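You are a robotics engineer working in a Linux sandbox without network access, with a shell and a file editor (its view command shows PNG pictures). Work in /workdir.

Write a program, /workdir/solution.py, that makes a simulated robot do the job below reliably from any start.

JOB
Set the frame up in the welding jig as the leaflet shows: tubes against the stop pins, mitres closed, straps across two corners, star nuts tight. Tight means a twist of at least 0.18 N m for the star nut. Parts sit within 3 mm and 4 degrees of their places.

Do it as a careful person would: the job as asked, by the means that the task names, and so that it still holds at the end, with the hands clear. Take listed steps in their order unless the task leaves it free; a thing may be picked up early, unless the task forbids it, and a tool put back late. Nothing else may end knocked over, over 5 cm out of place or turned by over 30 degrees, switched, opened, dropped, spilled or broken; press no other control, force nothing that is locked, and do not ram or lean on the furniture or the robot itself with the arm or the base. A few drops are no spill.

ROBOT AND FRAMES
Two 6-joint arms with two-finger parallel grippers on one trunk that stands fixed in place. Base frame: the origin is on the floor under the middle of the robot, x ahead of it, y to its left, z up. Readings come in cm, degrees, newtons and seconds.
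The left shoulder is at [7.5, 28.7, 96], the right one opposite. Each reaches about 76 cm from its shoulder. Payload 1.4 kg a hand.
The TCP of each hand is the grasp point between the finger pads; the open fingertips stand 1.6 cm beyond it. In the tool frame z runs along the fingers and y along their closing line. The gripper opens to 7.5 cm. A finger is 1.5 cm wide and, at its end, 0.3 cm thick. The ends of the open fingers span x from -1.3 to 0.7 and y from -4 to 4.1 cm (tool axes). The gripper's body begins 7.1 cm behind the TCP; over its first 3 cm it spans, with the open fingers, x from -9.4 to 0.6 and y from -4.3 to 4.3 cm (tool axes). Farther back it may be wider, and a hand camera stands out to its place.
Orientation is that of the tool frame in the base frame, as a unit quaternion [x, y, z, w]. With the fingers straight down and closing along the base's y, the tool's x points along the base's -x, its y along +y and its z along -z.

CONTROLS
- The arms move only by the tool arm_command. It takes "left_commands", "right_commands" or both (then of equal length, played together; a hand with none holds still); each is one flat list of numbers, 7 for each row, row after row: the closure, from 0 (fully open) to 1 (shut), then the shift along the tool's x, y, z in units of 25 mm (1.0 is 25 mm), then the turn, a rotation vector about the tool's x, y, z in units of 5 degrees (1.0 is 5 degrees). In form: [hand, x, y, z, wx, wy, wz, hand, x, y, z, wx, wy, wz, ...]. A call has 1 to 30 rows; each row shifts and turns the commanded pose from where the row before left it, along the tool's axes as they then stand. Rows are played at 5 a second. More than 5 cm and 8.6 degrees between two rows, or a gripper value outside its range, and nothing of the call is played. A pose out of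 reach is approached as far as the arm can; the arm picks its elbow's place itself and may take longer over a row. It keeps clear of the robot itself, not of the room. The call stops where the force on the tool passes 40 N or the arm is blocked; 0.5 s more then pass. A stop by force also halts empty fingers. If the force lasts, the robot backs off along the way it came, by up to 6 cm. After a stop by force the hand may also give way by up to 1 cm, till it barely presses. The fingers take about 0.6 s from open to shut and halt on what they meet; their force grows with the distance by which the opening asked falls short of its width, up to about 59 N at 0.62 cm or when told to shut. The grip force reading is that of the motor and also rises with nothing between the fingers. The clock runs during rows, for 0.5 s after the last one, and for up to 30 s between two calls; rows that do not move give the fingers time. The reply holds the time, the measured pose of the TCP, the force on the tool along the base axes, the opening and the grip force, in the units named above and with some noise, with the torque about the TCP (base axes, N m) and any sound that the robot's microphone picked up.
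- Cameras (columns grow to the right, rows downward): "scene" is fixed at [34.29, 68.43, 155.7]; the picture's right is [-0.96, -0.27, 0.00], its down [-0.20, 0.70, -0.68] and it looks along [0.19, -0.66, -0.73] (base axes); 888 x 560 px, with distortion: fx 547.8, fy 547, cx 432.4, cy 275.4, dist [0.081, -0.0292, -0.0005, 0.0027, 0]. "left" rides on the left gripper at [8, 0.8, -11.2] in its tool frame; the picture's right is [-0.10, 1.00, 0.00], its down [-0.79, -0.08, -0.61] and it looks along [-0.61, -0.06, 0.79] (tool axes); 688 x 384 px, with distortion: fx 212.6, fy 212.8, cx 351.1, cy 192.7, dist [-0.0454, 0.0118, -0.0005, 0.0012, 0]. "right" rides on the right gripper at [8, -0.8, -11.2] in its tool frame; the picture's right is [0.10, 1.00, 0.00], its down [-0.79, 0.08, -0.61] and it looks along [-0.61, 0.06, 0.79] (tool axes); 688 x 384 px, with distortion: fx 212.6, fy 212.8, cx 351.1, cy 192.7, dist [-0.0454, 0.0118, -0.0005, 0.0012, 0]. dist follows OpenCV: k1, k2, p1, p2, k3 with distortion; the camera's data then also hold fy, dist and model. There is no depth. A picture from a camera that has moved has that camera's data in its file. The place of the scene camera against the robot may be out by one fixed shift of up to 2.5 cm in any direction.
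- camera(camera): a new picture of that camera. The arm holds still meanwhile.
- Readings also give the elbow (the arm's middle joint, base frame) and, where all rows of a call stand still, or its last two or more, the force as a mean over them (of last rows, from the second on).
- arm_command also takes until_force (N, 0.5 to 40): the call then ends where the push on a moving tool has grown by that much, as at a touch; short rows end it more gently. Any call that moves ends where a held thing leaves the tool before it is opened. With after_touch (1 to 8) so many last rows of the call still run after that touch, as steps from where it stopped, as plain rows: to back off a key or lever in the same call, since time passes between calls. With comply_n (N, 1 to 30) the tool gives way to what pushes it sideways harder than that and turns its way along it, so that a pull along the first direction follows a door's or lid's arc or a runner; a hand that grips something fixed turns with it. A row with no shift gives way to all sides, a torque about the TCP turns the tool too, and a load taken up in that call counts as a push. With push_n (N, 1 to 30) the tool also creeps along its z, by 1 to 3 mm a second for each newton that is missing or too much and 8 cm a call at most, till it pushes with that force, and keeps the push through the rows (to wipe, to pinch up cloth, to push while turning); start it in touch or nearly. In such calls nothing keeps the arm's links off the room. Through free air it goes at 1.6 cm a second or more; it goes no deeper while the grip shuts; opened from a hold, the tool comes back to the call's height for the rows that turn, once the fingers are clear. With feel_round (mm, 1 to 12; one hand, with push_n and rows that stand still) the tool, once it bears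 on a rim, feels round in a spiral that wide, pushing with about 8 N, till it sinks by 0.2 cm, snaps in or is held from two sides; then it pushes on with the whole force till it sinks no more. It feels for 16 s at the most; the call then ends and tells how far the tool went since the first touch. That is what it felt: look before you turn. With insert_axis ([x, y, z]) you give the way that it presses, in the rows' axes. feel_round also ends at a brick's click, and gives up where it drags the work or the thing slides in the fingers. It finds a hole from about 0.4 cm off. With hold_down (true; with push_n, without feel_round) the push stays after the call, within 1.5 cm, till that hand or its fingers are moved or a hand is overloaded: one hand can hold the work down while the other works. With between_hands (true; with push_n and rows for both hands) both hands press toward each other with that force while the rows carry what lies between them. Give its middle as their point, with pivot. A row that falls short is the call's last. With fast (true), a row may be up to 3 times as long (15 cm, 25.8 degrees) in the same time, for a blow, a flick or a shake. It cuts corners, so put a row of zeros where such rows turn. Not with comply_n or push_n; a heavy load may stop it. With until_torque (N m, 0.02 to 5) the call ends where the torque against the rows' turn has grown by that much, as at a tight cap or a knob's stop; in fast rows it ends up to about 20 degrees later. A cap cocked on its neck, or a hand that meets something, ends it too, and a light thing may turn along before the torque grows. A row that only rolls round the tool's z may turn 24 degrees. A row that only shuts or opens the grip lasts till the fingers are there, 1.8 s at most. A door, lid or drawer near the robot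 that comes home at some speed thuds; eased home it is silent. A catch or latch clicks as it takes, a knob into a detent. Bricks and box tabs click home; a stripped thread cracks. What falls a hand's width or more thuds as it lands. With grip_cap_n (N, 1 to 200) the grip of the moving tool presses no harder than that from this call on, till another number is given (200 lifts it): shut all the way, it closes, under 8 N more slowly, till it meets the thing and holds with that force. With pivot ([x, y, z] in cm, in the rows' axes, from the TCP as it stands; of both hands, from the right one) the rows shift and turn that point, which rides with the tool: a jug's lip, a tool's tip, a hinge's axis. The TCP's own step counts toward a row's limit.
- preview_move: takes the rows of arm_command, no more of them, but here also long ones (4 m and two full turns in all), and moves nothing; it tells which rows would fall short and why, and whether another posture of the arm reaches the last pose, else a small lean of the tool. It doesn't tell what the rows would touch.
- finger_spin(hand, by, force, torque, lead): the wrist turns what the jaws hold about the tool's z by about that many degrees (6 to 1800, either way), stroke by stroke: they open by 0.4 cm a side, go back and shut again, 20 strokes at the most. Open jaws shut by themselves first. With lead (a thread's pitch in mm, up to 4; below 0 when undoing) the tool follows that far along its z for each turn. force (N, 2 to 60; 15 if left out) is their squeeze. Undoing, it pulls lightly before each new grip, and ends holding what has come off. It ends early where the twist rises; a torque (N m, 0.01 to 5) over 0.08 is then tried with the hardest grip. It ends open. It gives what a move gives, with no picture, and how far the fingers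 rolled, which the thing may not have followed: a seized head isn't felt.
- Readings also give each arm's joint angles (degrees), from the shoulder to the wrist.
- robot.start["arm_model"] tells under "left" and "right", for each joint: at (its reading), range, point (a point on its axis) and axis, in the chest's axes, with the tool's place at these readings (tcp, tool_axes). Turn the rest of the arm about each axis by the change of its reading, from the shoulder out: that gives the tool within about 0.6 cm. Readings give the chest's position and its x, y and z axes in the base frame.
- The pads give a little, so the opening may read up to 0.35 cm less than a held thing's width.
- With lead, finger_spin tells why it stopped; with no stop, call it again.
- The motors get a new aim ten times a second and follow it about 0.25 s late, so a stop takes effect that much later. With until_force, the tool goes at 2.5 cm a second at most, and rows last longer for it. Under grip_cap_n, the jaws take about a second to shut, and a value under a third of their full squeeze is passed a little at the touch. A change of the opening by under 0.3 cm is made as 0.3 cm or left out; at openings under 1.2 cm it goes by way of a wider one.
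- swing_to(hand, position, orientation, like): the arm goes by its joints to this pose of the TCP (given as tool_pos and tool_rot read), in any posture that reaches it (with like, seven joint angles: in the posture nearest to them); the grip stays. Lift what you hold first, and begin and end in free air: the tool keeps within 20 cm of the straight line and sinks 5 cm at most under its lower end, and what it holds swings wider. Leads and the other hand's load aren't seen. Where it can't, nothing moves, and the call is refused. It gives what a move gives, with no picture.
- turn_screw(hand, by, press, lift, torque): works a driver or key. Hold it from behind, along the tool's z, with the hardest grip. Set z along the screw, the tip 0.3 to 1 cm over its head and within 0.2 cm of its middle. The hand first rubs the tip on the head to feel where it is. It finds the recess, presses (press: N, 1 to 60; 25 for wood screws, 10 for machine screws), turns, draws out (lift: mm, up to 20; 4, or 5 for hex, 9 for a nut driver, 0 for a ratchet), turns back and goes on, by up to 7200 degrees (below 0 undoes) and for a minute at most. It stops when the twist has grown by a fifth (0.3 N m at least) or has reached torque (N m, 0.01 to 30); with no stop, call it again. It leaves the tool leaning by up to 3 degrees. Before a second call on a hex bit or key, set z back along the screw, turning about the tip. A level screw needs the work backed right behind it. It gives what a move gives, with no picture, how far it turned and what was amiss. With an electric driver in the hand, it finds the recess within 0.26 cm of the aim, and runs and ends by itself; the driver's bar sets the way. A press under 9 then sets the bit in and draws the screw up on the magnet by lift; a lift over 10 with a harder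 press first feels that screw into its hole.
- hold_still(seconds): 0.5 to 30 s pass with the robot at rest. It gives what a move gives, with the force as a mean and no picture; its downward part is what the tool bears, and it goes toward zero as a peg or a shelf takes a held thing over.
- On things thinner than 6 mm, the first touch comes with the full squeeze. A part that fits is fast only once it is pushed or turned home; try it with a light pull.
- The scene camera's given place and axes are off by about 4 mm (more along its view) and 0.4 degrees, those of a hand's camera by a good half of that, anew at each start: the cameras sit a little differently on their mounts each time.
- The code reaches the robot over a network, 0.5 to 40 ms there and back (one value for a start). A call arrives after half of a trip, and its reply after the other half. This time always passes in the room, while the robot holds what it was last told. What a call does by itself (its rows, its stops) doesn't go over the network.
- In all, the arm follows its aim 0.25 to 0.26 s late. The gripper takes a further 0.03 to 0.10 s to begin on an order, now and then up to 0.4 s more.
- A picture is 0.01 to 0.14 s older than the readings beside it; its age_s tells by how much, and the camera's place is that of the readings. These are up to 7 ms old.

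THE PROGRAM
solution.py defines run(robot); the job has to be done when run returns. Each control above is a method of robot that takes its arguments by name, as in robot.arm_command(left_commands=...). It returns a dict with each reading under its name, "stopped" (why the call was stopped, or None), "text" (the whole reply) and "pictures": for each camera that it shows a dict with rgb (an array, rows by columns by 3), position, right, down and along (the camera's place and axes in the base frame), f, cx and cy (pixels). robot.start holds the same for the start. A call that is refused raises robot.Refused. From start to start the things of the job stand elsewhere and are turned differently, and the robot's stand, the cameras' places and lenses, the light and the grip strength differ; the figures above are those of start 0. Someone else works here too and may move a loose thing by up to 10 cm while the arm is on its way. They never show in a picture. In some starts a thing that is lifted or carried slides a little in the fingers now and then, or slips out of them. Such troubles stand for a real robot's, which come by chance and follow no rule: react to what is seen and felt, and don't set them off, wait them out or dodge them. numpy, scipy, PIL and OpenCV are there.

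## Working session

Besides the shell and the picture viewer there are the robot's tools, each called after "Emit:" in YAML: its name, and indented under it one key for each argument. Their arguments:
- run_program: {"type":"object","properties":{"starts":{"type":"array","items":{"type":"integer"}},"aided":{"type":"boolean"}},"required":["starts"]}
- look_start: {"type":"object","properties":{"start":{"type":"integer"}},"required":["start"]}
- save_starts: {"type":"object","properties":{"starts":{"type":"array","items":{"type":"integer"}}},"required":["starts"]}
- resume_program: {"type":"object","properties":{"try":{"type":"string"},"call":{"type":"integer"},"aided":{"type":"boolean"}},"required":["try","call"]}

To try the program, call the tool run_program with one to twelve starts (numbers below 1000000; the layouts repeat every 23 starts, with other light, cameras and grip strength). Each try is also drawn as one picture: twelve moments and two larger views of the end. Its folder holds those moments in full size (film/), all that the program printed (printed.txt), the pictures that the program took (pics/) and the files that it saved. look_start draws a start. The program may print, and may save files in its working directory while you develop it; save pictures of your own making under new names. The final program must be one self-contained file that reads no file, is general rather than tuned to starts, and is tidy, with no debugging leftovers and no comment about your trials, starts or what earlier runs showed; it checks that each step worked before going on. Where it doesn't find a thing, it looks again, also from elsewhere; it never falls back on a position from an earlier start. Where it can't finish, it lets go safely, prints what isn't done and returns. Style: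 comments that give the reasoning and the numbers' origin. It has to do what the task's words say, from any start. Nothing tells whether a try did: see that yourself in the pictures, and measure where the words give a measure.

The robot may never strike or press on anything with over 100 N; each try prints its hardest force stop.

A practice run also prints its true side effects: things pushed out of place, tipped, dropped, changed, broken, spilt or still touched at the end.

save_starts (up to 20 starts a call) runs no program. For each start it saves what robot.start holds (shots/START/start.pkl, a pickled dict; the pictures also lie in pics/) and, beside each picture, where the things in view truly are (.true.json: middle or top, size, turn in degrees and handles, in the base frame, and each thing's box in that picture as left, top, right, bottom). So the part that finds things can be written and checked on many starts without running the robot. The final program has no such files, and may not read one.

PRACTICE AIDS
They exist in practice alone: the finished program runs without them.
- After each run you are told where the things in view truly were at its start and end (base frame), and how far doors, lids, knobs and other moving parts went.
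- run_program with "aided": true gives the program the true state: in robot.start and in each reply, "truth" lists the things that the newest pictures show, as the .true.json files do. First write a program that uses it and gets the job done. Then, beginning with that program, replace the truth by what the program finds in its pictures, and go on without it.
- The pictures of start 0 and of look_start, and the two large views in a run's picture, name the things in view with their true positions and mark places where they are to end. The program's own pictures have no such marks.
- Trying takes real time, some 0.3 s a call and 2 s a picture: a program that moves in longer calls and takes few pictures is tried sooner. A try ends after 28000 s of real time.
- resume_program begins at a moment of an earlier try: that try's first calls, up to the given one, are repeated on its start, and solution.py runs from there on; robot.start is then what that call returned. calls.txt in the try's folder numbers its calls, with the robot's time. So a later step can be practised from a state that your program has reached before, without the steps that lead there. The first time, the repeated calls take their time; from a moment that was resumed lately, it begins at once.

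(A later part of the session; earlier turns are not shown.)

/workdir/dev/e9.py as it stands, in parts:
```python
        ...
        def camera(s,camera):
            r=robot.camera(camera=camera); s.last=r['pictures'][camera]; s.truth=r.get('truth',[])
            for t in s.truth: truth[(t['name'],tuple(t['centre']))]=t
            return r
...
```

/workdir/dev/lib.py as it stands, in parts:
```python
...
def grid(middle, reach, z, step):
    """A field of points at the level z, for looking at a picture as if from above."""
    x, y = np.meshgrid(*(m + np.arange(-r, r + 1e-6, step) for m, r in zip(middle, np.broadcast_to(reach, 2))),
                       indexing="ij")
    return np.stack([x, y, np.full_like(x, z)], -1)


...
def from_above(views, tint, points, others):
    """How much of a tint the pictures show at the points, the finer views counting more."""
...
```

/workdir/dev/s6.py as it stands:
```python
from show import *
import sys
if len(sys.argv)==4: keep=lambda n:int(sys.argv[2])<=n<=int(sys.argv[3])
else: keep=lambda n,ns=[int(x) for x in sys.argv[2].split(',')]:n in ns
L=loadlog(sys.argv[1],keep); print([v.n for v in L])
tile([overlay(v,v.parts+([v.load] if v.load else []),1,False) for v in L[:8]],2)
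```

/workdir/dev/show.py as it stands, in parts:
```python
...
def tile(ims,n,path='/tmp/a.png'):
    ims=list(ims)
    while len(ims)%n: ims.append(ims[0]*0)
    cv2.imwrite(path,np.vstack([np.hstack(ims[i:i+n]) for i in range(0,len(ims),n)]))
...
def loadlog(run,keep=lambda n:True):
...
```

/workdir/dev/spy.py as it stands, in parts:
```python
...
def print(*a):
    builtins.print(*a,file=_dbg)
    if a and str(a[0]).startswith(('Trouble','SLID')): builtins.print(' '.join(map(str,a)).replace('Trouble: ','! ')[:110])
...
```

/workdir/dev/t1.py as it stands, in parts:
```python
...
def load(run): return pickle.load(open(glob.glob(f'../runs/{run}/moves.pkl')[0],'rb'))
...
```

View /tmp/a.png

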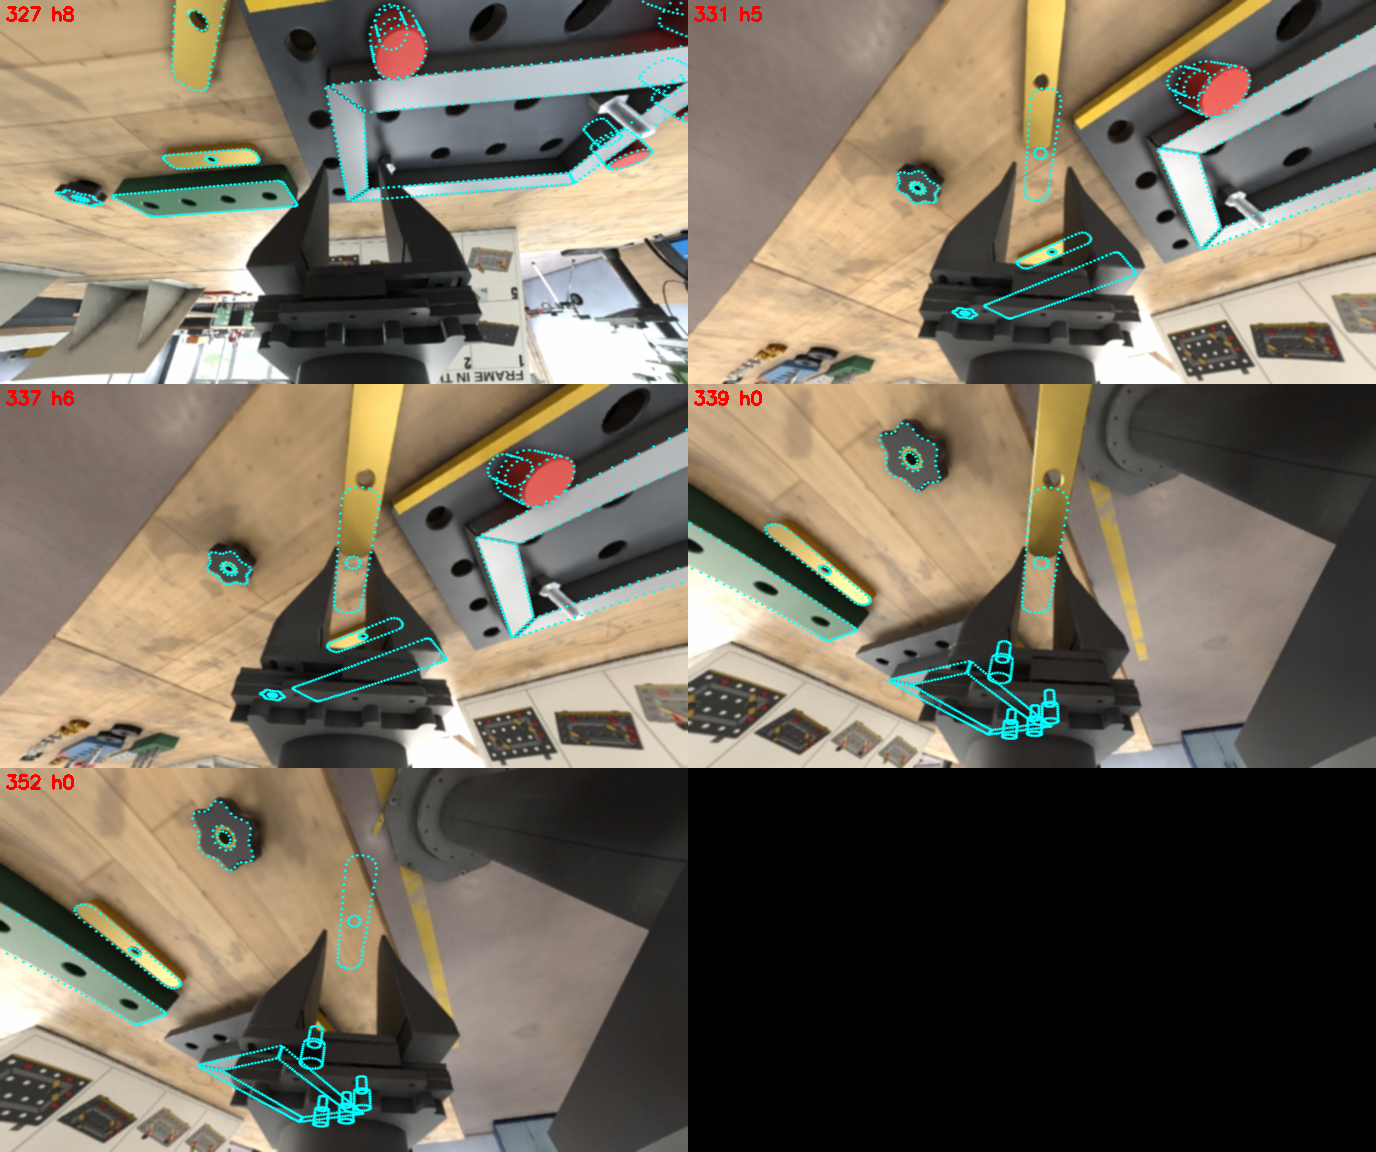

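```bash
cd /workdir/dev && cat > r1.py <<'EOF'
from show import *
import sys
ims=[]
for run in sys.argv[1:]:
    L=loadlog(run,lambda n:n<42)
    pts=grid((5,0),(40,80),0,0.4)
    for v in L:
        for c in range(3): v.tints[c]=np.ascontiguousarray(v.rgb[...,c])
    rgb=np.stack([from_above(L,c,pts,[]) for c in (2,1,0)],-1).clip(0,255).astype(np.uint8)
    g=cv2.cvtColor((from_above(L,'grey',pts,[])*255).astype(np.uint8),cv2.COLOR_GRAY2BGR)
    for im in (rgb,g):
        for x in range(-30,45,10): im[int((x+35)/.4),::4]=(0,0,255)
        for y in range(-80,81,20): im[::4,int((y+80)/.4)]=(0,0,255)
    ims+=[cv2.resize(im[::-1,::-1],None,fx=1.6,fy=1.6) for im in (rgb,g)]
tile(ims,2)
EOF
python3 r1.py 040_start68 039_start61 039_start58 040_start76
```

```text
(no output)
```

View /tmp/a.png

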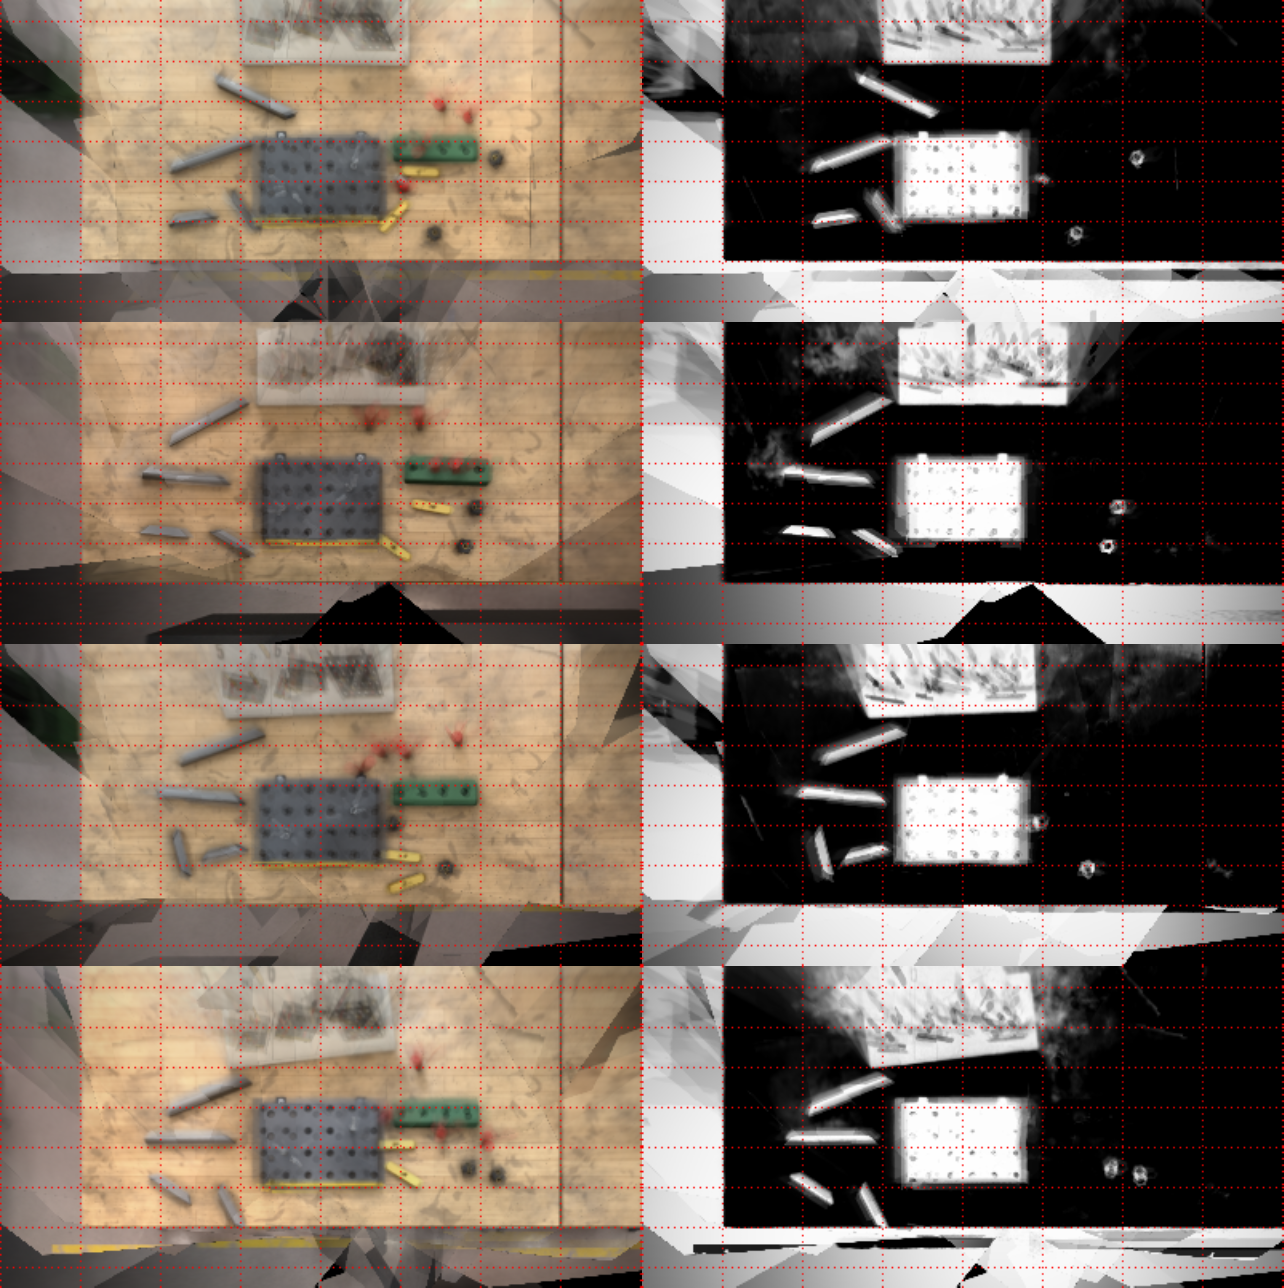

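```bash
cd /workdir && awk '/LEG/{c++} c>=1' runs/040_start75/dbg.txt | grep -v -E "review (long|short|strap|star|pin h)|at grip|lifted" | cut -c1-175 | awk '/LEG.*tube/{exit} {print}' | tail -62; grep -E "review stop pin \[-2" runs/040_start75/dbg.txt | cut -c1-120
```

```text
   review stop pin [-7.6  -7.51  3.8 ] [ 0.05 -0.    0.    0.    0.    0.  ] 0.9 51
   found stop pin [ 16.77 -21.1    1.24] [ 1.   -0.05 -0.  ] 0.62
   picked out; missing [] [119 276s cpu52]
   FOUND stop pin [ 16.77 -21.1    1.24] [-1. -0. -0.] 0.62 true-belief [ 0.03 -0.05 -0.04] tilt 90 vs 90
LEG [119 276s cpu57] R stop pin p125 t0 [ 16.77 -21.1    1.24] lean38 j11 r1.0 [-12.1  -22.45   1.24] lean35 j36 r2.2 None
   sight stop pin [ 0.19 -0.25  0.   -0.   -0.   -0.23] 0.01 0.7 0.62 82
   gripped [-0.01 -0.07 -0.06 -0.03  0.15 -0.03] 2.38 51.3
   inspect [-0.03 -0.01  0.09 -0.06  0.21 -0.09] 0.45 0.46 57 2.38
       true-belief [-0.22  0.11 -0.05] tilt 90 vs 90
   inspect [-0.    0.    0.06  0.03  0.34  0.04] 0.53 0.52 57 2.38
       true-belief [ 0.1  -0.13  0.02] tilt 90 vs 90
   [137] low tip [-0.   -0.02  0.39] rot [-0.09  0.09 -0.01] F [ 1.6  0.3 -1.1] M [0.   0.01 0.02] open 2.38 
   [138] seat tip [ 0.18  0.27 -0.05] rot [ 0.59 -0.59 -0.01] F [ 1.8  0.8 -1.3] M [-0.02  0.02 -0.03] open 2.38 
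   sight stop pin [ 0.29 -0.06 -0.    0.    0.   -0.26] -0.01 0.67 0.55 84
LEG [142 315s cpu60] L stop pin p-45 t0 [-11.63 -22.24   1.24] lean45 j44 r2.2 [-7.5  7.5  3.8] lean45 j22 r1.4 stop pin at (-7.5, 7.5)
   sight stop pin [-0.04 -0.09  0.    0.    0.    0.27] 0.09 0.78 0.74 56
   gripped [ 0.05 -0.1   0.05 -0.12 -0.17  0.17] 2.38 51.0
   inspect [ 0.01  0.01  0.02 -0.04  0.13 -0.03] 0.55 0.54 23 2.38
       true-belief [ 0.06  0.15 -0.01] tilt 90 vs 90
   inspect [ 0.03 -0.01  0.01 -0.01 -0.07 -0.01] 0.45 0.31 23 2.38
       true-belief [ 0.06 -0.06 -0.13] tilt 1 vs 1
   [159] above tip [0.03 0.08 2.37] rot [ 0.04 -0.04  0.13] F [ 1.6  0.8 -2.1] M [ 0.03  0.01 -0.03] open 2.38 
   [160] peck tip [-0.05 -0.13  1.83] rot [-1.47 -0.27  0.18] F [-1.6  0.7  1.1] M [0.03 0.01 0.03] open 2.38 
   [166] above tip [-0.03 -0.01  2.26] rot [-0.04  0.16  0.07] F [-0.3  0.  -1.2] M [-0.04 -0.03  0.01] open 2.38 
   [167] peck tip [-0.03  0.03  1.2 ] rot [ 0.17 -0.18 -0.18] F [ 0.8  0.4 -2.2] M [-0.04  0.01  0.01] open 2.38 
   [168] seat tip [-0.04 -0.07  0.09] rot [-0.35 -0.36 -0.29] F [0.1 1.  1.1] M [ 0.14  0.07 -0.02] open 2.38 
   sight stop pin [ 0.07  0.02 -0.    0.    0.   -0.  ] -0.0 0.75 0.64 49
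LEG [172 370s cpu64] L stop pin p125 t0 [ 14.27 -17.21   1.24] lean35 j9 r0.2 [-14.32  25.5    1.24] lean35 j17 r2.2 None
   sight stop pin [ 0.09 -0.    0.   -0.   -0.   -0.31] 0.08 0.76 0.73 79
   gripped [ 0.1  -0.05  0.16 -0.01 -0.19 -0.01] 2.37 51.3
   inspect [ 0.01  0.    0.03  0.01 -0.06  0.02] 0.5 0.45 50 2.37
       true-belief [-0.14  0.05 -0.03] tilt 90 vs 90
   inspect [0.02 0.01 0.01 0.06 0.19 0.08] 0.56 0.53 48 2.37
       true-belief [ 0.09  0.1  -0.06] tilt 91 vs 91
   [186] low tip [ 0.05 -0.02  0.44] rot [-0.29  0.14  0.08] F [-0.3  0.7 -0.9] M [ 0.   -0.05  0.01] open 2.37 
   [187] seat tip [0.24 0.15 0.06] rot [ 0.23 -0.47 -0.03] F [ 0.7 -0.8 -0.3] M [-0.08  0.04 -0.01] open 2.37 
   sight stop pin [ 0.06 -0.07 -0.    0.    0.   -0.32] -0.01 0.72 0.62 84
LEG [191 404s cpu65] L stop pin p50 t0 [-14.02  25.59   1.24] lean40 j42 r1.4 [-2.5 12.5  3.8] lean50 j28 r1.4 stop pin at (-2.5, 12.5)
   sight stop pin [ 0.06  0.05 -0.    0.    0.   -1.28] -0.02 0.53 0.54 73
   gripped [ 0.03  0.14  0.07  0.49 -0.38 -0.22] 2.4 50.7
   inspect [ 0.02  0.01  0.06 -0.06 -0.2   0.07] 0.48 0.47 46 2.4
       true-belief [0.11 0.03 0.03] tilt 90 vs 90
Trouble: the left arm was stopped in row 19 (left hand): the held thing left the tool; the commanded pose is now the measured one
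RECOVER [200 421s cpu65]
   review stop pin [ 2.47 12.5   3.8 ] [ 0.04  0.02 -0.    0.    0.   -0.  ] 0.84 102
   review stop pin [-7.49  7.47  3.8 ] [-0.01  0.01 -0.   -0.    0.    0.  ] 0.85 50
   found stop pin [-5.81 16.4   1.24] [-0.1   0.99 -0.  ] 0.69
   picked out; missing [] [212 452s cpu68]
   FOUND stop pin [-5.81 16.4   1.24] [-1.  0. -0.] 0.69 true-belief [-0.19  2.    0.06] tilt 90 vs 90
LEG [212 452s cpu70] L stop pin p63 t0 [-5.81 16.4   1.24] lean31 j52 r0.6 [-2.5 12.5  3.8] lean63 j29 r1.4 stop pin at (-2.5, 12.5)
   sight stop pin [ 0.04  0.03 -0.   -0.   -0.   -0.1 ] -0.0 0.6 0.81 45
   gripped [ 0.1   0.09 -0.09  0.02 -0.42  0.13] 2.38 51.0
   inspect [ 0.03 -0.01 -0.02  0.03 -0.02 -0.06] 0.4 0.38 56 2.38
       true-belief [-0.15  1.94 -0.08] tilt 90 vs 90
   inspect [ 0.1   0.   -0.06 -0.   -0.07  0.01] 0.33 0.26 56 2.38
       true-belief [ 0.17 -0.11  2.03] tilt 180 vs 1
   [228] above tip [-0.01  0.04  2.37] rot [ 0.26 -0.16  0.1 ] F [-0.1  0.3 -0.3] M [-0.01  0.03 -0.02] open 2.38 
   [229] peck tip [0.06 0.03 1.16] rot [0.16 0.03 0.11] F [-0.3  0.9 -0.7] M [0.02 0.01 0.01] open 2.38 
   [230] seat tip [0.18 0.   0.03] rot [ 0.06 -0.84 -0.14] F [ 0.2 -0.3 -2.3] M [ 0.01  0.01 -0.03] open 2.38 
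   sight stop pin [ 0.2  -0.12 -0.    0.    0.    0.  ] -0.08 0.6 0.71 51
LEG [234 492s cpu70] L stop pin p0 t0 [-2.16 12.38  3.8 ] lean0 j30 r1.0 [-2.5 12.5  3.8] lean0 j30 r1.4 stop pin at (-2.5, 12.5)
   sight stop pin [-0.12  0.    0.   -0.   -0.   -0.  ] 0.0 0.75 0.67 51
   review stop pin [-2.28 12.38  3.8 ] [ 0.02  0.16  0.    0.   -0.   -0.  ] 0.7 79
   review stop pin [-2.26 12.54  3.8 ] [-0.03 -0.04  0.   -0.    0.   -0.  ] 0.7 90
   review stop pin [-2.29 12.5   3.8 ] [ 0.01  0.05  0.   -0.    0.    0.  ] 0.59 105
```

```bash
cd /workdir && awk '/LEG.*star nut/{f=1} f' runs/040_start76/dbg.txt | grep -v -E "review (long|short|strap|stop|pin h)|at grip|lifted|turned" | cut -c1-175 | head -75
```

```text
LEG [465 803s cpu79] R star nut p0 t0 [ -7.31 -43.63   1.05] lean0 j33 r2.2 [-18.68 -29.02   1.05] lean0 j46 r2.2 None
   sight star nut [ 0.01 -0.23 -0.    0.    0.   -6.72] -0.03 0.68 0.6 60
   gripped [ 0.12 -0.02  0.17  0.09 -0.19 -0.2 ] 3.61 53.0
   inspect [-0.    0.01  0.02  0.02  0.18  0.  ] 0.55 0.51 50 3.61
       true-belief [ 0.04 -0.04  0.14] tilt 1 vs 0
   inspect [-0.03  0.01  0.02  0.01  0.31 -0.02] 0.57 0.5 50 3.61
       true-belief [-0.03 -0.01  0.1 ] tilt 1 vs 0
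   [478] low tip [ 0.   -0.11  0.4 ] rot [-0.13  0.09 -0.09] F [ 0.5  0.4 -1.3] M [ 0.03 -0.02 -0.01] open 3.61 
   [479] seat tip [ 0.11  0.02 -0.06] rot [ 0.06 -0.01 -0.07] F [-1.3  0.  -0.7] M [0.03 0.02 0.01] open 3.61 
   sight star nut [-0.1  -0.02 -0.   -0.    0.   -1.68] -0.01 0.7 0.63 60
LEG [483 836s cpu81] L star nut p0 t0 [-18.67 -29.02   1.05] lean0 j11 r2.2 [-2.5   7.5   7.38] lean0 j11 r1.4 left star nut
   sight star nut [ 0.02  0.05 -0.    0.    0.    0.08] -0.02 0.7 0.62 60
   gripped [-0.02  0.08  0.17 -0.11  0.03 -0.03] 3.69 53.0
   inspect [ 0.05 -0.    0.07 -0.    0.44 -0.05] 0.6 0.57 51 3.69
       true-belief [0.   0.07 0.1 ] tilt 0 vs 0
   inspect [ 0.07  0.    0.07  0.01  0.35 -0.03] 0.63 0.59 51 3.69
       true-belief [-0.09 -0.02  0.1 ] tilt 1 vs 1
   [499] above tip [-0.01 -0.03  1.25] rot [-0.15  0.06 -0.21] F [ 0.1 -0.3  0.5] M [-0.01 -0.01 -0.02] open 3.69 
   [500] peck tip [ 0.02 -0.04  0.11] rot [ 0.15  0.07 -0.04] F [-3.7 -0.1 -0.5] M [ 0.01 -0.01 -0.03] open 3.69 
   [501] seat tip [ 0.11  0.08 -0.1 ] rot [ 0.04 -0.3  -0.05] F [ 0.5 -1.   0. ] M [0.15 0.11 0.  ] open 3.69 
   sight star nut [-0.02 -0.08 -0.   -0.    0.   -1.08] -0.01 0.69 0.6 60
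LEG [505 877s cpu84] R star nut p0 t0 [ -5.58 -36.73   1.05] lean0 j20 r2.2 [-18.68 -29.02   1.05] lean0 j46 r2.2 None
   sight star nut [ 0.04 -0.09 -0.   -0.    0.    4.09] -0.01 0.69 0.6 60
   gripped [-0.04 -0.   -0.22 -0.22  0.08  0.11] 3.65 52.8
   inspect [0.02 0.02 0.05 0.06 0.35 0.01] 0.54 0.5 49 3.65
       true-belief [-0.01  0.06  0.08] tilt 0 vs 0
   inspect [0.1  0.01 0.07 0.03 0.21 0.  ] 0.49 0.45 49 3.65
       true-belief [ 0.01  0.06 -0.02] tilt 0 vs 0
   [521] low tip [-0.03  0.03  0.4 ] rot [-0.28  0.19  0.03] F [ 0.1 -1.4 -0.2] M [ 0.   -0.01 -0.01] open 3.65 
   [522] seat tip [0.1  0.04 0.1 ] rot [ 0.07 -0.19  0.12] F [-0.3 -0.1 -0.4] M [-0.04 -0.05 -0.01] open 3.65 
   sight star nut [ 0.04  0.04 -0.   -0.    0.    3.61] -0.01 0.69 0.62 60
LEG [526 911s cpu85] L star nut p-5 t0 [-18.54 -28.94   1.05] lean5 j14 r2.2 [ 2.5  -7.5   7.38] lean5 j8 r1.4 right star nut
   sight star nut [-0.25  0.09 -0.    0.   -0.    1.21] -0.0 0.66 0.61 60
   gripped [-0.02  0.14  0.    0.21  0.09  0.16] 3.65 52.9
   inspect [-0.02 -0.    0.01 -0.03  0.16  0.05] 0.58 0.52 50 3.65
       true-belief [0.22 0.13 0.02] tilt 1 vs 0
   inspect [ 0.02 -0.    0.02 -0.03  0.03 -0.  ] 0.52 0.46 50 3.65
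       true-belief [-0.04 -0.06  0.11] tilt 2 vs 1
   [546] above tip [ 0.05 -0.05  1.34] rot [-0.06 -0.14  0.04] F [ 4.  -0.5 -0.3] M [-0.01  0.01  0.  ] open 3.65 
   [547] peck tip [ 0.04 -0.03  0.41] rot [-0.01  0.04 -0.02] F [-1.7  1.1  0. ] M [-0.01  0.01  0.05] open 3.65 
   [548] seat tip [ 0.13 -0.07  0.18] rot [-0.04 -0.05 -0.05] F [-3.2  0.6 -1. ] M [ 0.   -0.01  0.01] open 3.65 
   sight star nut [ 0.2  -0.11 -0.   -0.   -0.   21.42] -0.0 0.17 0.14 60
Trouble: the star nut is not where it should be
RECOVER [552 964s cpu85]
   picked out; missing ['star nut'] [563 992s cpu87]
   MISSING star nut {(-2.0, 8.0, 7.0, 0), (-40.0, -43.0, -72.0, 90)}
   review star nut [-2.41  7.5   7.38] [-0.14  0.09  0.   -0.   -0.    0.39] 0.59 54
   found star nut [-2.49  7.5   7.24] [ 0. -0.  1.] 0.56
   picked out; missing [] [570 1009s cpu88]
   FOUND star nut [-2.49  7.5   7.24] [-0.  0.  1.] 0.56 true-belief [-0.01 -0.    0.16] tilt 0 vs 0
   review star nut [-2.55  7.59  7.38] [ 0.02 -0.03  0.   -0.    0.    1.41] 0.56 161
   review star nut [-2.53  7.56  7.38] [-0.01 -0.02  0.   -0.    0.   -0.65] 0.64 120
LEG [584 1056s cpu92] L star nut p-5 t0 [-2.49  7.5   7.24] lean5 j11 r0.2 [ 2.5  -7.5   7.38] lean5 j8 r1.4 right star nut
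   sight star nut [ 0.09 -0.04  0.   -0.    0.   -6.57] 0.0 0.6 0.58 12
   gripped [-0.1  -0.    0.05 -0.26  0.28  0.2 ] 3.65 52.9
   inspect [ 0.03  0.    0.02 -0.01  0.02 -0.01] 0.58 0.53 50 3.65
       true-belief [-0.02  0.07  0.14] tilt 0 vs 0
   inspect [ 0.   -0.01  0.04 -0.05  0.29 -0.04] 0.64 0.57 51 3.65
       true-belief [0.07 0.08 0.12] tilt 0 vs 0
   [595] above tip [-0.07 -0.02  1.17] rot [0.04 0.21 0.1 ] F [ 0.6 -0.2 -0.2] M [ 0.02  0.03 -0.04] open 3.65 
   [596] peck tip [-0.05 -0.09  0.22] rot [ 0.   -0.04 -0.28] F [ 1.4  0.  -0.4] M [-0.01  0.03  0.  ] open 3.65 
   [597] seat tip [-0.12 -0.   -0.07] rot [ 0.02 -0.01 -0.14] F [-1.6  0.4  0.2] M [0.01 0.   0.01] open 3.65 
   sight star nut [ 0.12 -0.03 -0.    0.   -0.    1.86] -0.0 0.61 0.57 60
TIGHTEN [601 1084s cpu93]
   stroke left 168.0 0.0
   nut [-2.5   7.5   6.92] 0.3 0.28
Trouble: the fingers do not close on the nut
RECOVER [607 1099s cpu93]
   review star nut [-2.5   7.5   6.92] [ 0.13  0.33 -0.   -0.   -0.   -5.7 ] 0.19 167
   found star nut [ 2.5  -7.5   7.19] [ 0. -0.  1.] 0.54
   picked out; missing [] [619 1134s cpu95]
   FOUND star nut [ 2.5  -7.5   7.19] [-0.  0.  1.] 0.54 true-belief [-0.    0.    0.21] tilt 0 vs 0
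LEG [619 1134s cpu97] L star nut p0 t0 [ 2.5  -7.5   7.19] lean0 j4 r0.2 [-2.5   7.5   7.38] lean0 j11 r1.4 left star nut
   sight star nut [  0.23   0.2    0.    -0.    -0.   -10.49] 0.0 0.39 0.34 17
Trouble: the left arm cannot reach there
```

```bash
cd /workdir/dev && python3 s6.py 040_start76 526 560; sed -n '540,556p' ../runs/040_start76/calls.txt | cut -c1-260; python3 - <<'EOF'
import pickle,numpy as np
np.set_printoptions(suppress=True,precision=2,linewidth=200)
L=pickle.load(open('/workdir/runs/040_start76/log.pkl','rb'))
for e in L:
    if 526<=e['n']<=565: print(e['n'],e['side'],e['holes'],[(t['centre'],t['tilt']) for t in e['truth'] if 'nut' in t['name']])
for m in pickle.load(open('/workdir/runs/040_start76/moves.pkl','rb')):
    if 540<=m['n']<=554: print(m['n'],m['q'],m['q']-m['path'][-1],m['F'],m['M'])
EOF
```

```text
[526, 530, 537, 540, 552, 557, 560]
540 950.2 s camera
541 951.4 s arm_command
542 952.7 s arm_command
543 953.8 s arm_command
544 955.0 s arm_command
545 956.1 s arm_command
546 957.3 s arm_command
547 958.6 s arm_command
548 959.8 s arm_command
549 960.9 s arm_command
550 961.9 s arm_command
551 963.6 s arm_command
552 963.6 s camera
553 964.9 s arm_command
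554 965.8 s arm_command
555 967.3 s arm_command
556 971.3 s arm_command
526 right 7 [([48.5, 28.0, 81.4], 0), ([32.4, -8.4, 75.0], 0)]
530 left 0 [([48.5, 28.0, 81.4], 0), ([32.4, -8.4, 75.0], 0)]
537 left 0 [([48.5, 28.0, 81.4], 0), ([32.3, -8.1, 78.4], 1)]
540 left 9 [([48.5, 28.0, 81.4], 0), ([53.2, 12.8, 84.3], 2)]
552 left 9 [([48.5, 28.0, 81.4], 0), ([24.7, -33.9, 54.6], 108)]
557 left 14 [([48.5, 28.0, 81.4], 0), ([10.9, -22.9, 1.9], 90)]
560 left 9 [([48.5, 28.0, 81.4], 0), ([10.9, -22.9, 1.9], 90)]
563 left 6 [([48.5, 28.0, 81.4], 0), ([10.9, -22.9, 1.9], 90)]
541 [ -12.44   58.81   50.49   73.19    5.98 -109.  ] [ 0.01 -0.27  0.55 -0.1   0.1   0.34] [-1.6, -0.5, 0.6] [0.01, 0.01, -0.04]
542 [ -12.43   58.84   50.28   72.91    5.72 -109.4 ] [ 0.01 -0.25  0.33 -0.36 -0.16 -0.1 ] [0.2, 0.2, 0.5] [0.03, 0.03, 0.03]
543 [ -12.41   59.48   48.97   73.88    5.91 -109.2 ] [ 0.04  0.39 -0.97  0.61  0.04  0.14] [-3.4, 0.9, -0.9] [-0.01, 0.03, -0.02]
544 [ -12.55   58.9    50.99   72.49    5.88 -109.5 ] [-0.09 -0.19  1.05 -0.8   0.01 -0.17] [2.7, -0.7, -0.9] [-0.01, 0.0, -0.03]
545 [ -12.63   59.24   49.4    73.77    5.91 -109.3 ] [-0.16  0.16 -0.55  0.51  0.03  0.04] [2.5, -0.4, -0.2] [-0.05, 0.06, 0.0]
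546 [ -12.49   59.01   50.01   73.11    5.89 -109.4 ] [-0.04 -0.07  0.07 -0.18  0.02 -0.08] [4.0, -0.5, -0.3] [-0.01, 0.01, 0.0]
547 [ -12.47   59.65   50.91   71.78    5.88 -109.3 ] [-0.02  0.08 -0.98  0.93  0.01  0.02] [-1.7, 1.1, 0.0] [-0.01, 0.01, 0.05]
548 [ -12.49   59.93   50.91   71.39    5.89 -109.3 ] [-0.04  0.2  -1.47  1.2   0.03  0.01] [-3.2, 0.6, -1.0] [0.0, -0.01, 0.01]
549 [ -12.43   59.91   50.38   71.57    5.91 -109.3 ] [ 0.06 -0.02 -0.53  0.18  0.02 -0.  ] [-1.2, 0.5, -1.1] [-0.02, -0.03, 0.0]
551 [ -12.44   58.9    42.99   78.98    5.91 -109.3 ] [ 0.06 -0.49 -0.47 -0.07  0.01 -0.01] [1.2, 0.2, 0.0] [0.0, 0.0, -0.02]
553 [ -12.47   59.09   42.57   79.27    5.89 -109.31] [-0.02  0.19 -0.41  0.29 -0.02 -0.  ] [-1.2, -0.1, -1.2] [0.03, -0.02, 0.03]
```

View /tmp/a.png

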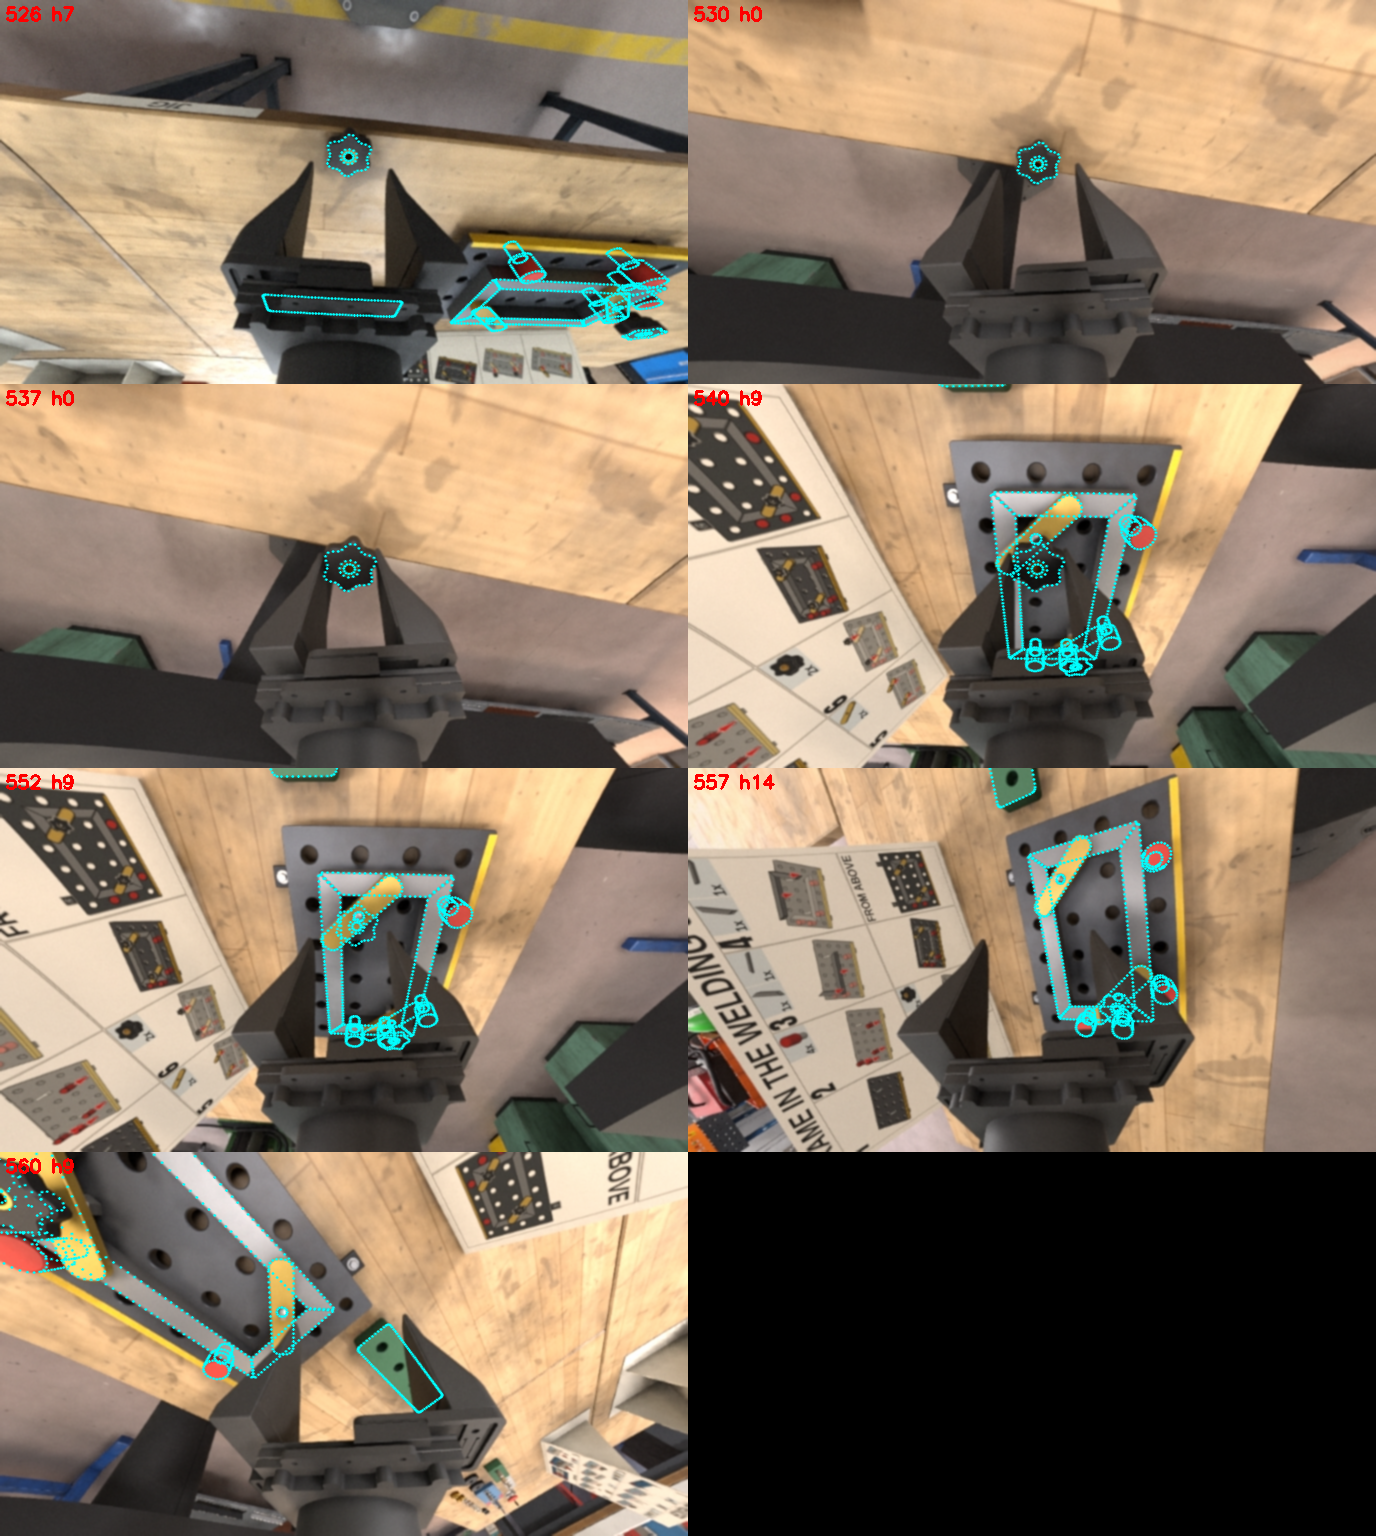

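```bash
cd /workdir && cat > solution.py <<'EOF'
import numpy as np, cv2
def run(robot):
    def look(tag):
        r=robot.camera(camera='left'); cv2.imwrite(f'my_{tag}.png',r['pictures']['left']['rgb'][...,::-1])
        print(tag,r['clock'],r['left_opening'],r['left_tool_pos'],[{k:t[k] for k in ('centre','tilt','yaw')} for t in r['truth'] if 'nut' in t['name']])
    print(robot.start['text'][:600])
    look('a')
    robot.arm_command(left_commands=[0.29,0,0,0,0,0,0]); look('b')
    robot.hold_still(seconds=0.5); look('c')
    robot.hold_still(seconds=1); look('d')
EOF
```

```text
(no output)
```

Emit:
resume_program:
  try: "040_start76"
  call: 549
  aided: true

```text
start 76: the program crashed; ended at 961 s after 1 calls; force stops 0; side effects: wj knob is still touched; picture: runs/041_start76/film.png
truly, at the start (base frame, cm): red stop pin middle [57.5, 3.8, 76.2], turned -141.0 degrees; red stop pin middle [70.5, -4.0, 76.2], turned -48.0 degrees; red stop pin middle [53.8, -9.5, 76.2], turned -91.0 degrees; red stop pin middle [51.9, -20.3, 76.2], turned -54.0 degrees; long mitred tube middle [63.3, 48.2, 75.0], turned -69.0 degrees; long mitred tube middle [52.7, 52.8, 75.0], turned -90.0 degrees; short mitred tube middle [40.4, 57.4, 75.0], turned -123.0 degrees; short mitred tube middle [35.8, 43.5, 75.0], turned 27.0 degrees; corner strap middle [43.9, 0.0, 74.5], turned 58.0 degrees; corner strap middle [51.3, 1.8, 74.5], turned -90.0 degrees; star nut middle [43.7, -23.2, 75.0], turned -139.0 degrees; star nut middle [45.4, -16.2, 75.0], turned -47.0 degrees
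truly, at the end (base frame, cm): red stop pin middle [53.5, 33.0, 76.8], turned -134.0 degrees; red stop pin middle [43.5, 28.0, 76.8], turned -79.0 degrees; red stop pin middle [48.5, 33.0, 76.8], turned -144.0 degrees; red stop pin middle [43.5, 13.0, 76.8], turned 51.0 degrees; long mitred tube middle [56.2, 20.5, 77.6], turned 90.0 degrees; long mitred tube middle [45.8, 20.5, 77.6], turned -90.0 degrees; short mitred tube middle [51.0, 30.8, 77.6], turned -180.0 degrees; short mitred tube middle [51.0, 10.3, 77.6], turned 0.0 degrees; corner strap middle [48.6, 28.0, 79.1], turned -135.0 degrees; corner strap middle [53.4, 13.1, 79.1], turned 45.0 degrees; star nut middle [48.5, 28.0, 81.4], turned -114.0 degrees; star nut middle [53.8, 12.9, 81.9], turned -160.0 degrees; stop pin holder middle [58.5, -8.5, 75.2], turned -90.0 degrees; welding jig leaflet middle [82.1, 23.6, 87.3], turned -83.0 degrees; large gear wheel middle [52.5, -72.2, 74.8], turned -90.0 degrees
clock: 960.9
left_tool_pos: [54.14, 13.4, 82.81]
left_tool_rot: [0.748, -0.662, 0.011, 0.053]
left_contact_force: [-1.0, 0.0, 0.4]
left_mean force: [-1.13, -0.02, -0.67]
left_ft_torque: [0.01, -0.02, 0.0]
left_opening: 3.65
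left_gripper_force: 51.9
left_joint angles: [12.4, 59.9, 0.0, 50.4, 71.6, 84.1, 109.3]
left_elbow: [30.29, 24.69, 109.22]
right_tool_pos: [19.19, -58.44, 101.38]
right_tool_rot: [0.534, 0.841, -0.049, 0.073]
right_contact_force: [0.0, 0.3, -0.2]
right_mean force: [-0.11, -0.14, -0.29]
right_ft_torque: [-0.01, 0.03, -0.03]
right_opening: 5.32
right_gripper_force: 0.1
right_j
Traceback (most recent call last):
  File "solution.py", line 7, in run
    look('a')
    ~~~~^^^^^
  File "solution.py", line 5, in look
    print(tag,r['clock'],r['left_opening'],r['left_tool_pos'],[{k:t[k] for k in ('centre','tilt','yaw')} for t in r['truth'] if 'nut' in t['name']])
              ~^^^^^^^^^
KeyError: 'clock'
```

```bash
cd /workdir && cat > solution.py <<'EOF'
import numpy as np, cv2
def run(robot):
    def show(tag,r): print(tag,r.get('clock'),r.get('left_opening'),r.get('left_tool_pos'),[{k:t[k] for k in ('centre','tilt','yaw')} for t in r['truth'] if 'nut' in t['name']])
    def look(tag):
        r=robot.camera(camera='left'); cv2.imwrite(f'my_{tag}.png',r['pictures']['left']['rgb'][...,::-1]); show(tag,r)
    look('a')
    show('open',robot.arm_command(left_commands=[0.29,0,0,0,0,0,0])); look('b')
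    show('h',robot.hold_still(seconds=0.5)); look('c')
    show('h',robot.hold_still(seconds=1)); look('d')
EOF
```

```text
(no output)
```

Emit:
resume_program:
  try: "040_start76"
  call: 549
  aided: true

```text
start 76: the program ran to its end; ended at 965 s after 7 calls; force stops 0; side effects: wj knob on the floor; picture: runs/042_start76/film.png
truly, at the start (base frame, cm): red stop pin middle [57.5, 3.8, 76.2], turned -141.0 degrees; red stop pin middle [70.5, -4.0, 76.2], turned -48.0 degrees; red stop pin middle [53.8, -9.5, 76.2], turned -91.0 degrees; red stop pin middle [51.9, -20.3, 76.2], turned -54.0 degrees; long mitred tube middle [63.3, 48.2, 75.0], turned -69.0 degrees; long mitred tube middle [52.7, 52.8, 75.0], turned -90.0 degrees; short mitred tube middle [40.4, 57.4, 75.0], turned -123.0 degrees; short mitred tube middle [35.8, 43.5, 75.0], turned 27.0 degrees; corner strap middle [43.9, 0.0, 74.5], turned 58.0 degrees; corner strap middle [51.3, 1.8, 74.5], turned -90.0 degrees; star nut middle [43.7, -23.2, 75.0], turned -139.0 degrees; star nut middle [45.4, -16.2, 75.0], turned -47.0 degrees
truly, at the end (base frame, cm): red stop pin middle [53.5, 33.0, 76.8], turned -134.0 degrees; red stop pin middle [43.5, 28.0, 76.8], turned -79.0 degrees; red stop pin middle [48.5, 33.0, 76.8], turned -144.0 degrees; red stop pin middle [43.5, 13.0, 76.8], turned 51.0 degrees; long mitred tube middle [56.2, 20.5, 77.6], turned 90.0 degrees; long mitred tube middle [45.8, 20.5, 77.6], turned -90.0 degrees; short mitred tube middle [51.0, 30.8, 77.6], turned -180.0 degrees; short mitred tube middle [51.0, 10.3, 77.6], turned 0.0 degrees; corner strap middle [48.6, 28.0, 79.1], turned -135.0 degrees; corner strap middle [53.4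, 13.1, 79.1], turned 45.0 degrees; star nut middle [48.5, 28.0, 81.4], turned -114.0 degrees; stop pin holder middle [58.5, -8.5, 75.2], turned -90.0 degrees; welding jig leaflet middle [82.1, 23.6, 87.3], turned -83.0 degrees; large gear wheel middle [52.5, -72.2, 74.8], turned -90.0 degrees
a None None None [{'centre': [48.5, 28.0, 81.4], 'tilt': 0, 'yaw': -114.0}, {'centre': [53.8, 12.9, 81.9], 'tilt': 2, 'yaw': -160.0}]
open 961.9 5.36 [54.12, 13.35, 82.81] [{'centre': [48.5, 28.0, 81.4], 'tilt': 0, 'yaw': -114.0}, {'centre': [51.8, 3.1, 76.3], 'tilt': 80, 'yaw': 51.0}]
b None None None [{'centre': [48.5, 28.0, 81.4], 'tilt': 0, 'yaw': -114.0}, {'centre': [51.0, 2.1, 77.2], 'tilt': 99, 'yaw': -119.0}]
h 963.0 5.36 [54.13, 13.35, 82.82] [{'centre': [48.5, 28.0, 81.4], 'tilt': 0, 'yaw': -114.0}, {'centre': [35.5, -22.8, 75.9], 'tilt': 90, 'yaw': -121.0}]
c None None None [{'centre': [48.5, 28.0, 81.4], 'tilt': 0, 'yaw': -114.0}]
h 964.6 5.36 [54.14, 13.34, 82.82] [{'centre': [48.5, 28.0, 81.4], 'tilt': 0, 'yaw': -114.0}]
d None None None [{'centre': [48.5, 28.0, 81.4], 'tilt': 0, 'yaw': -114.0}]
```

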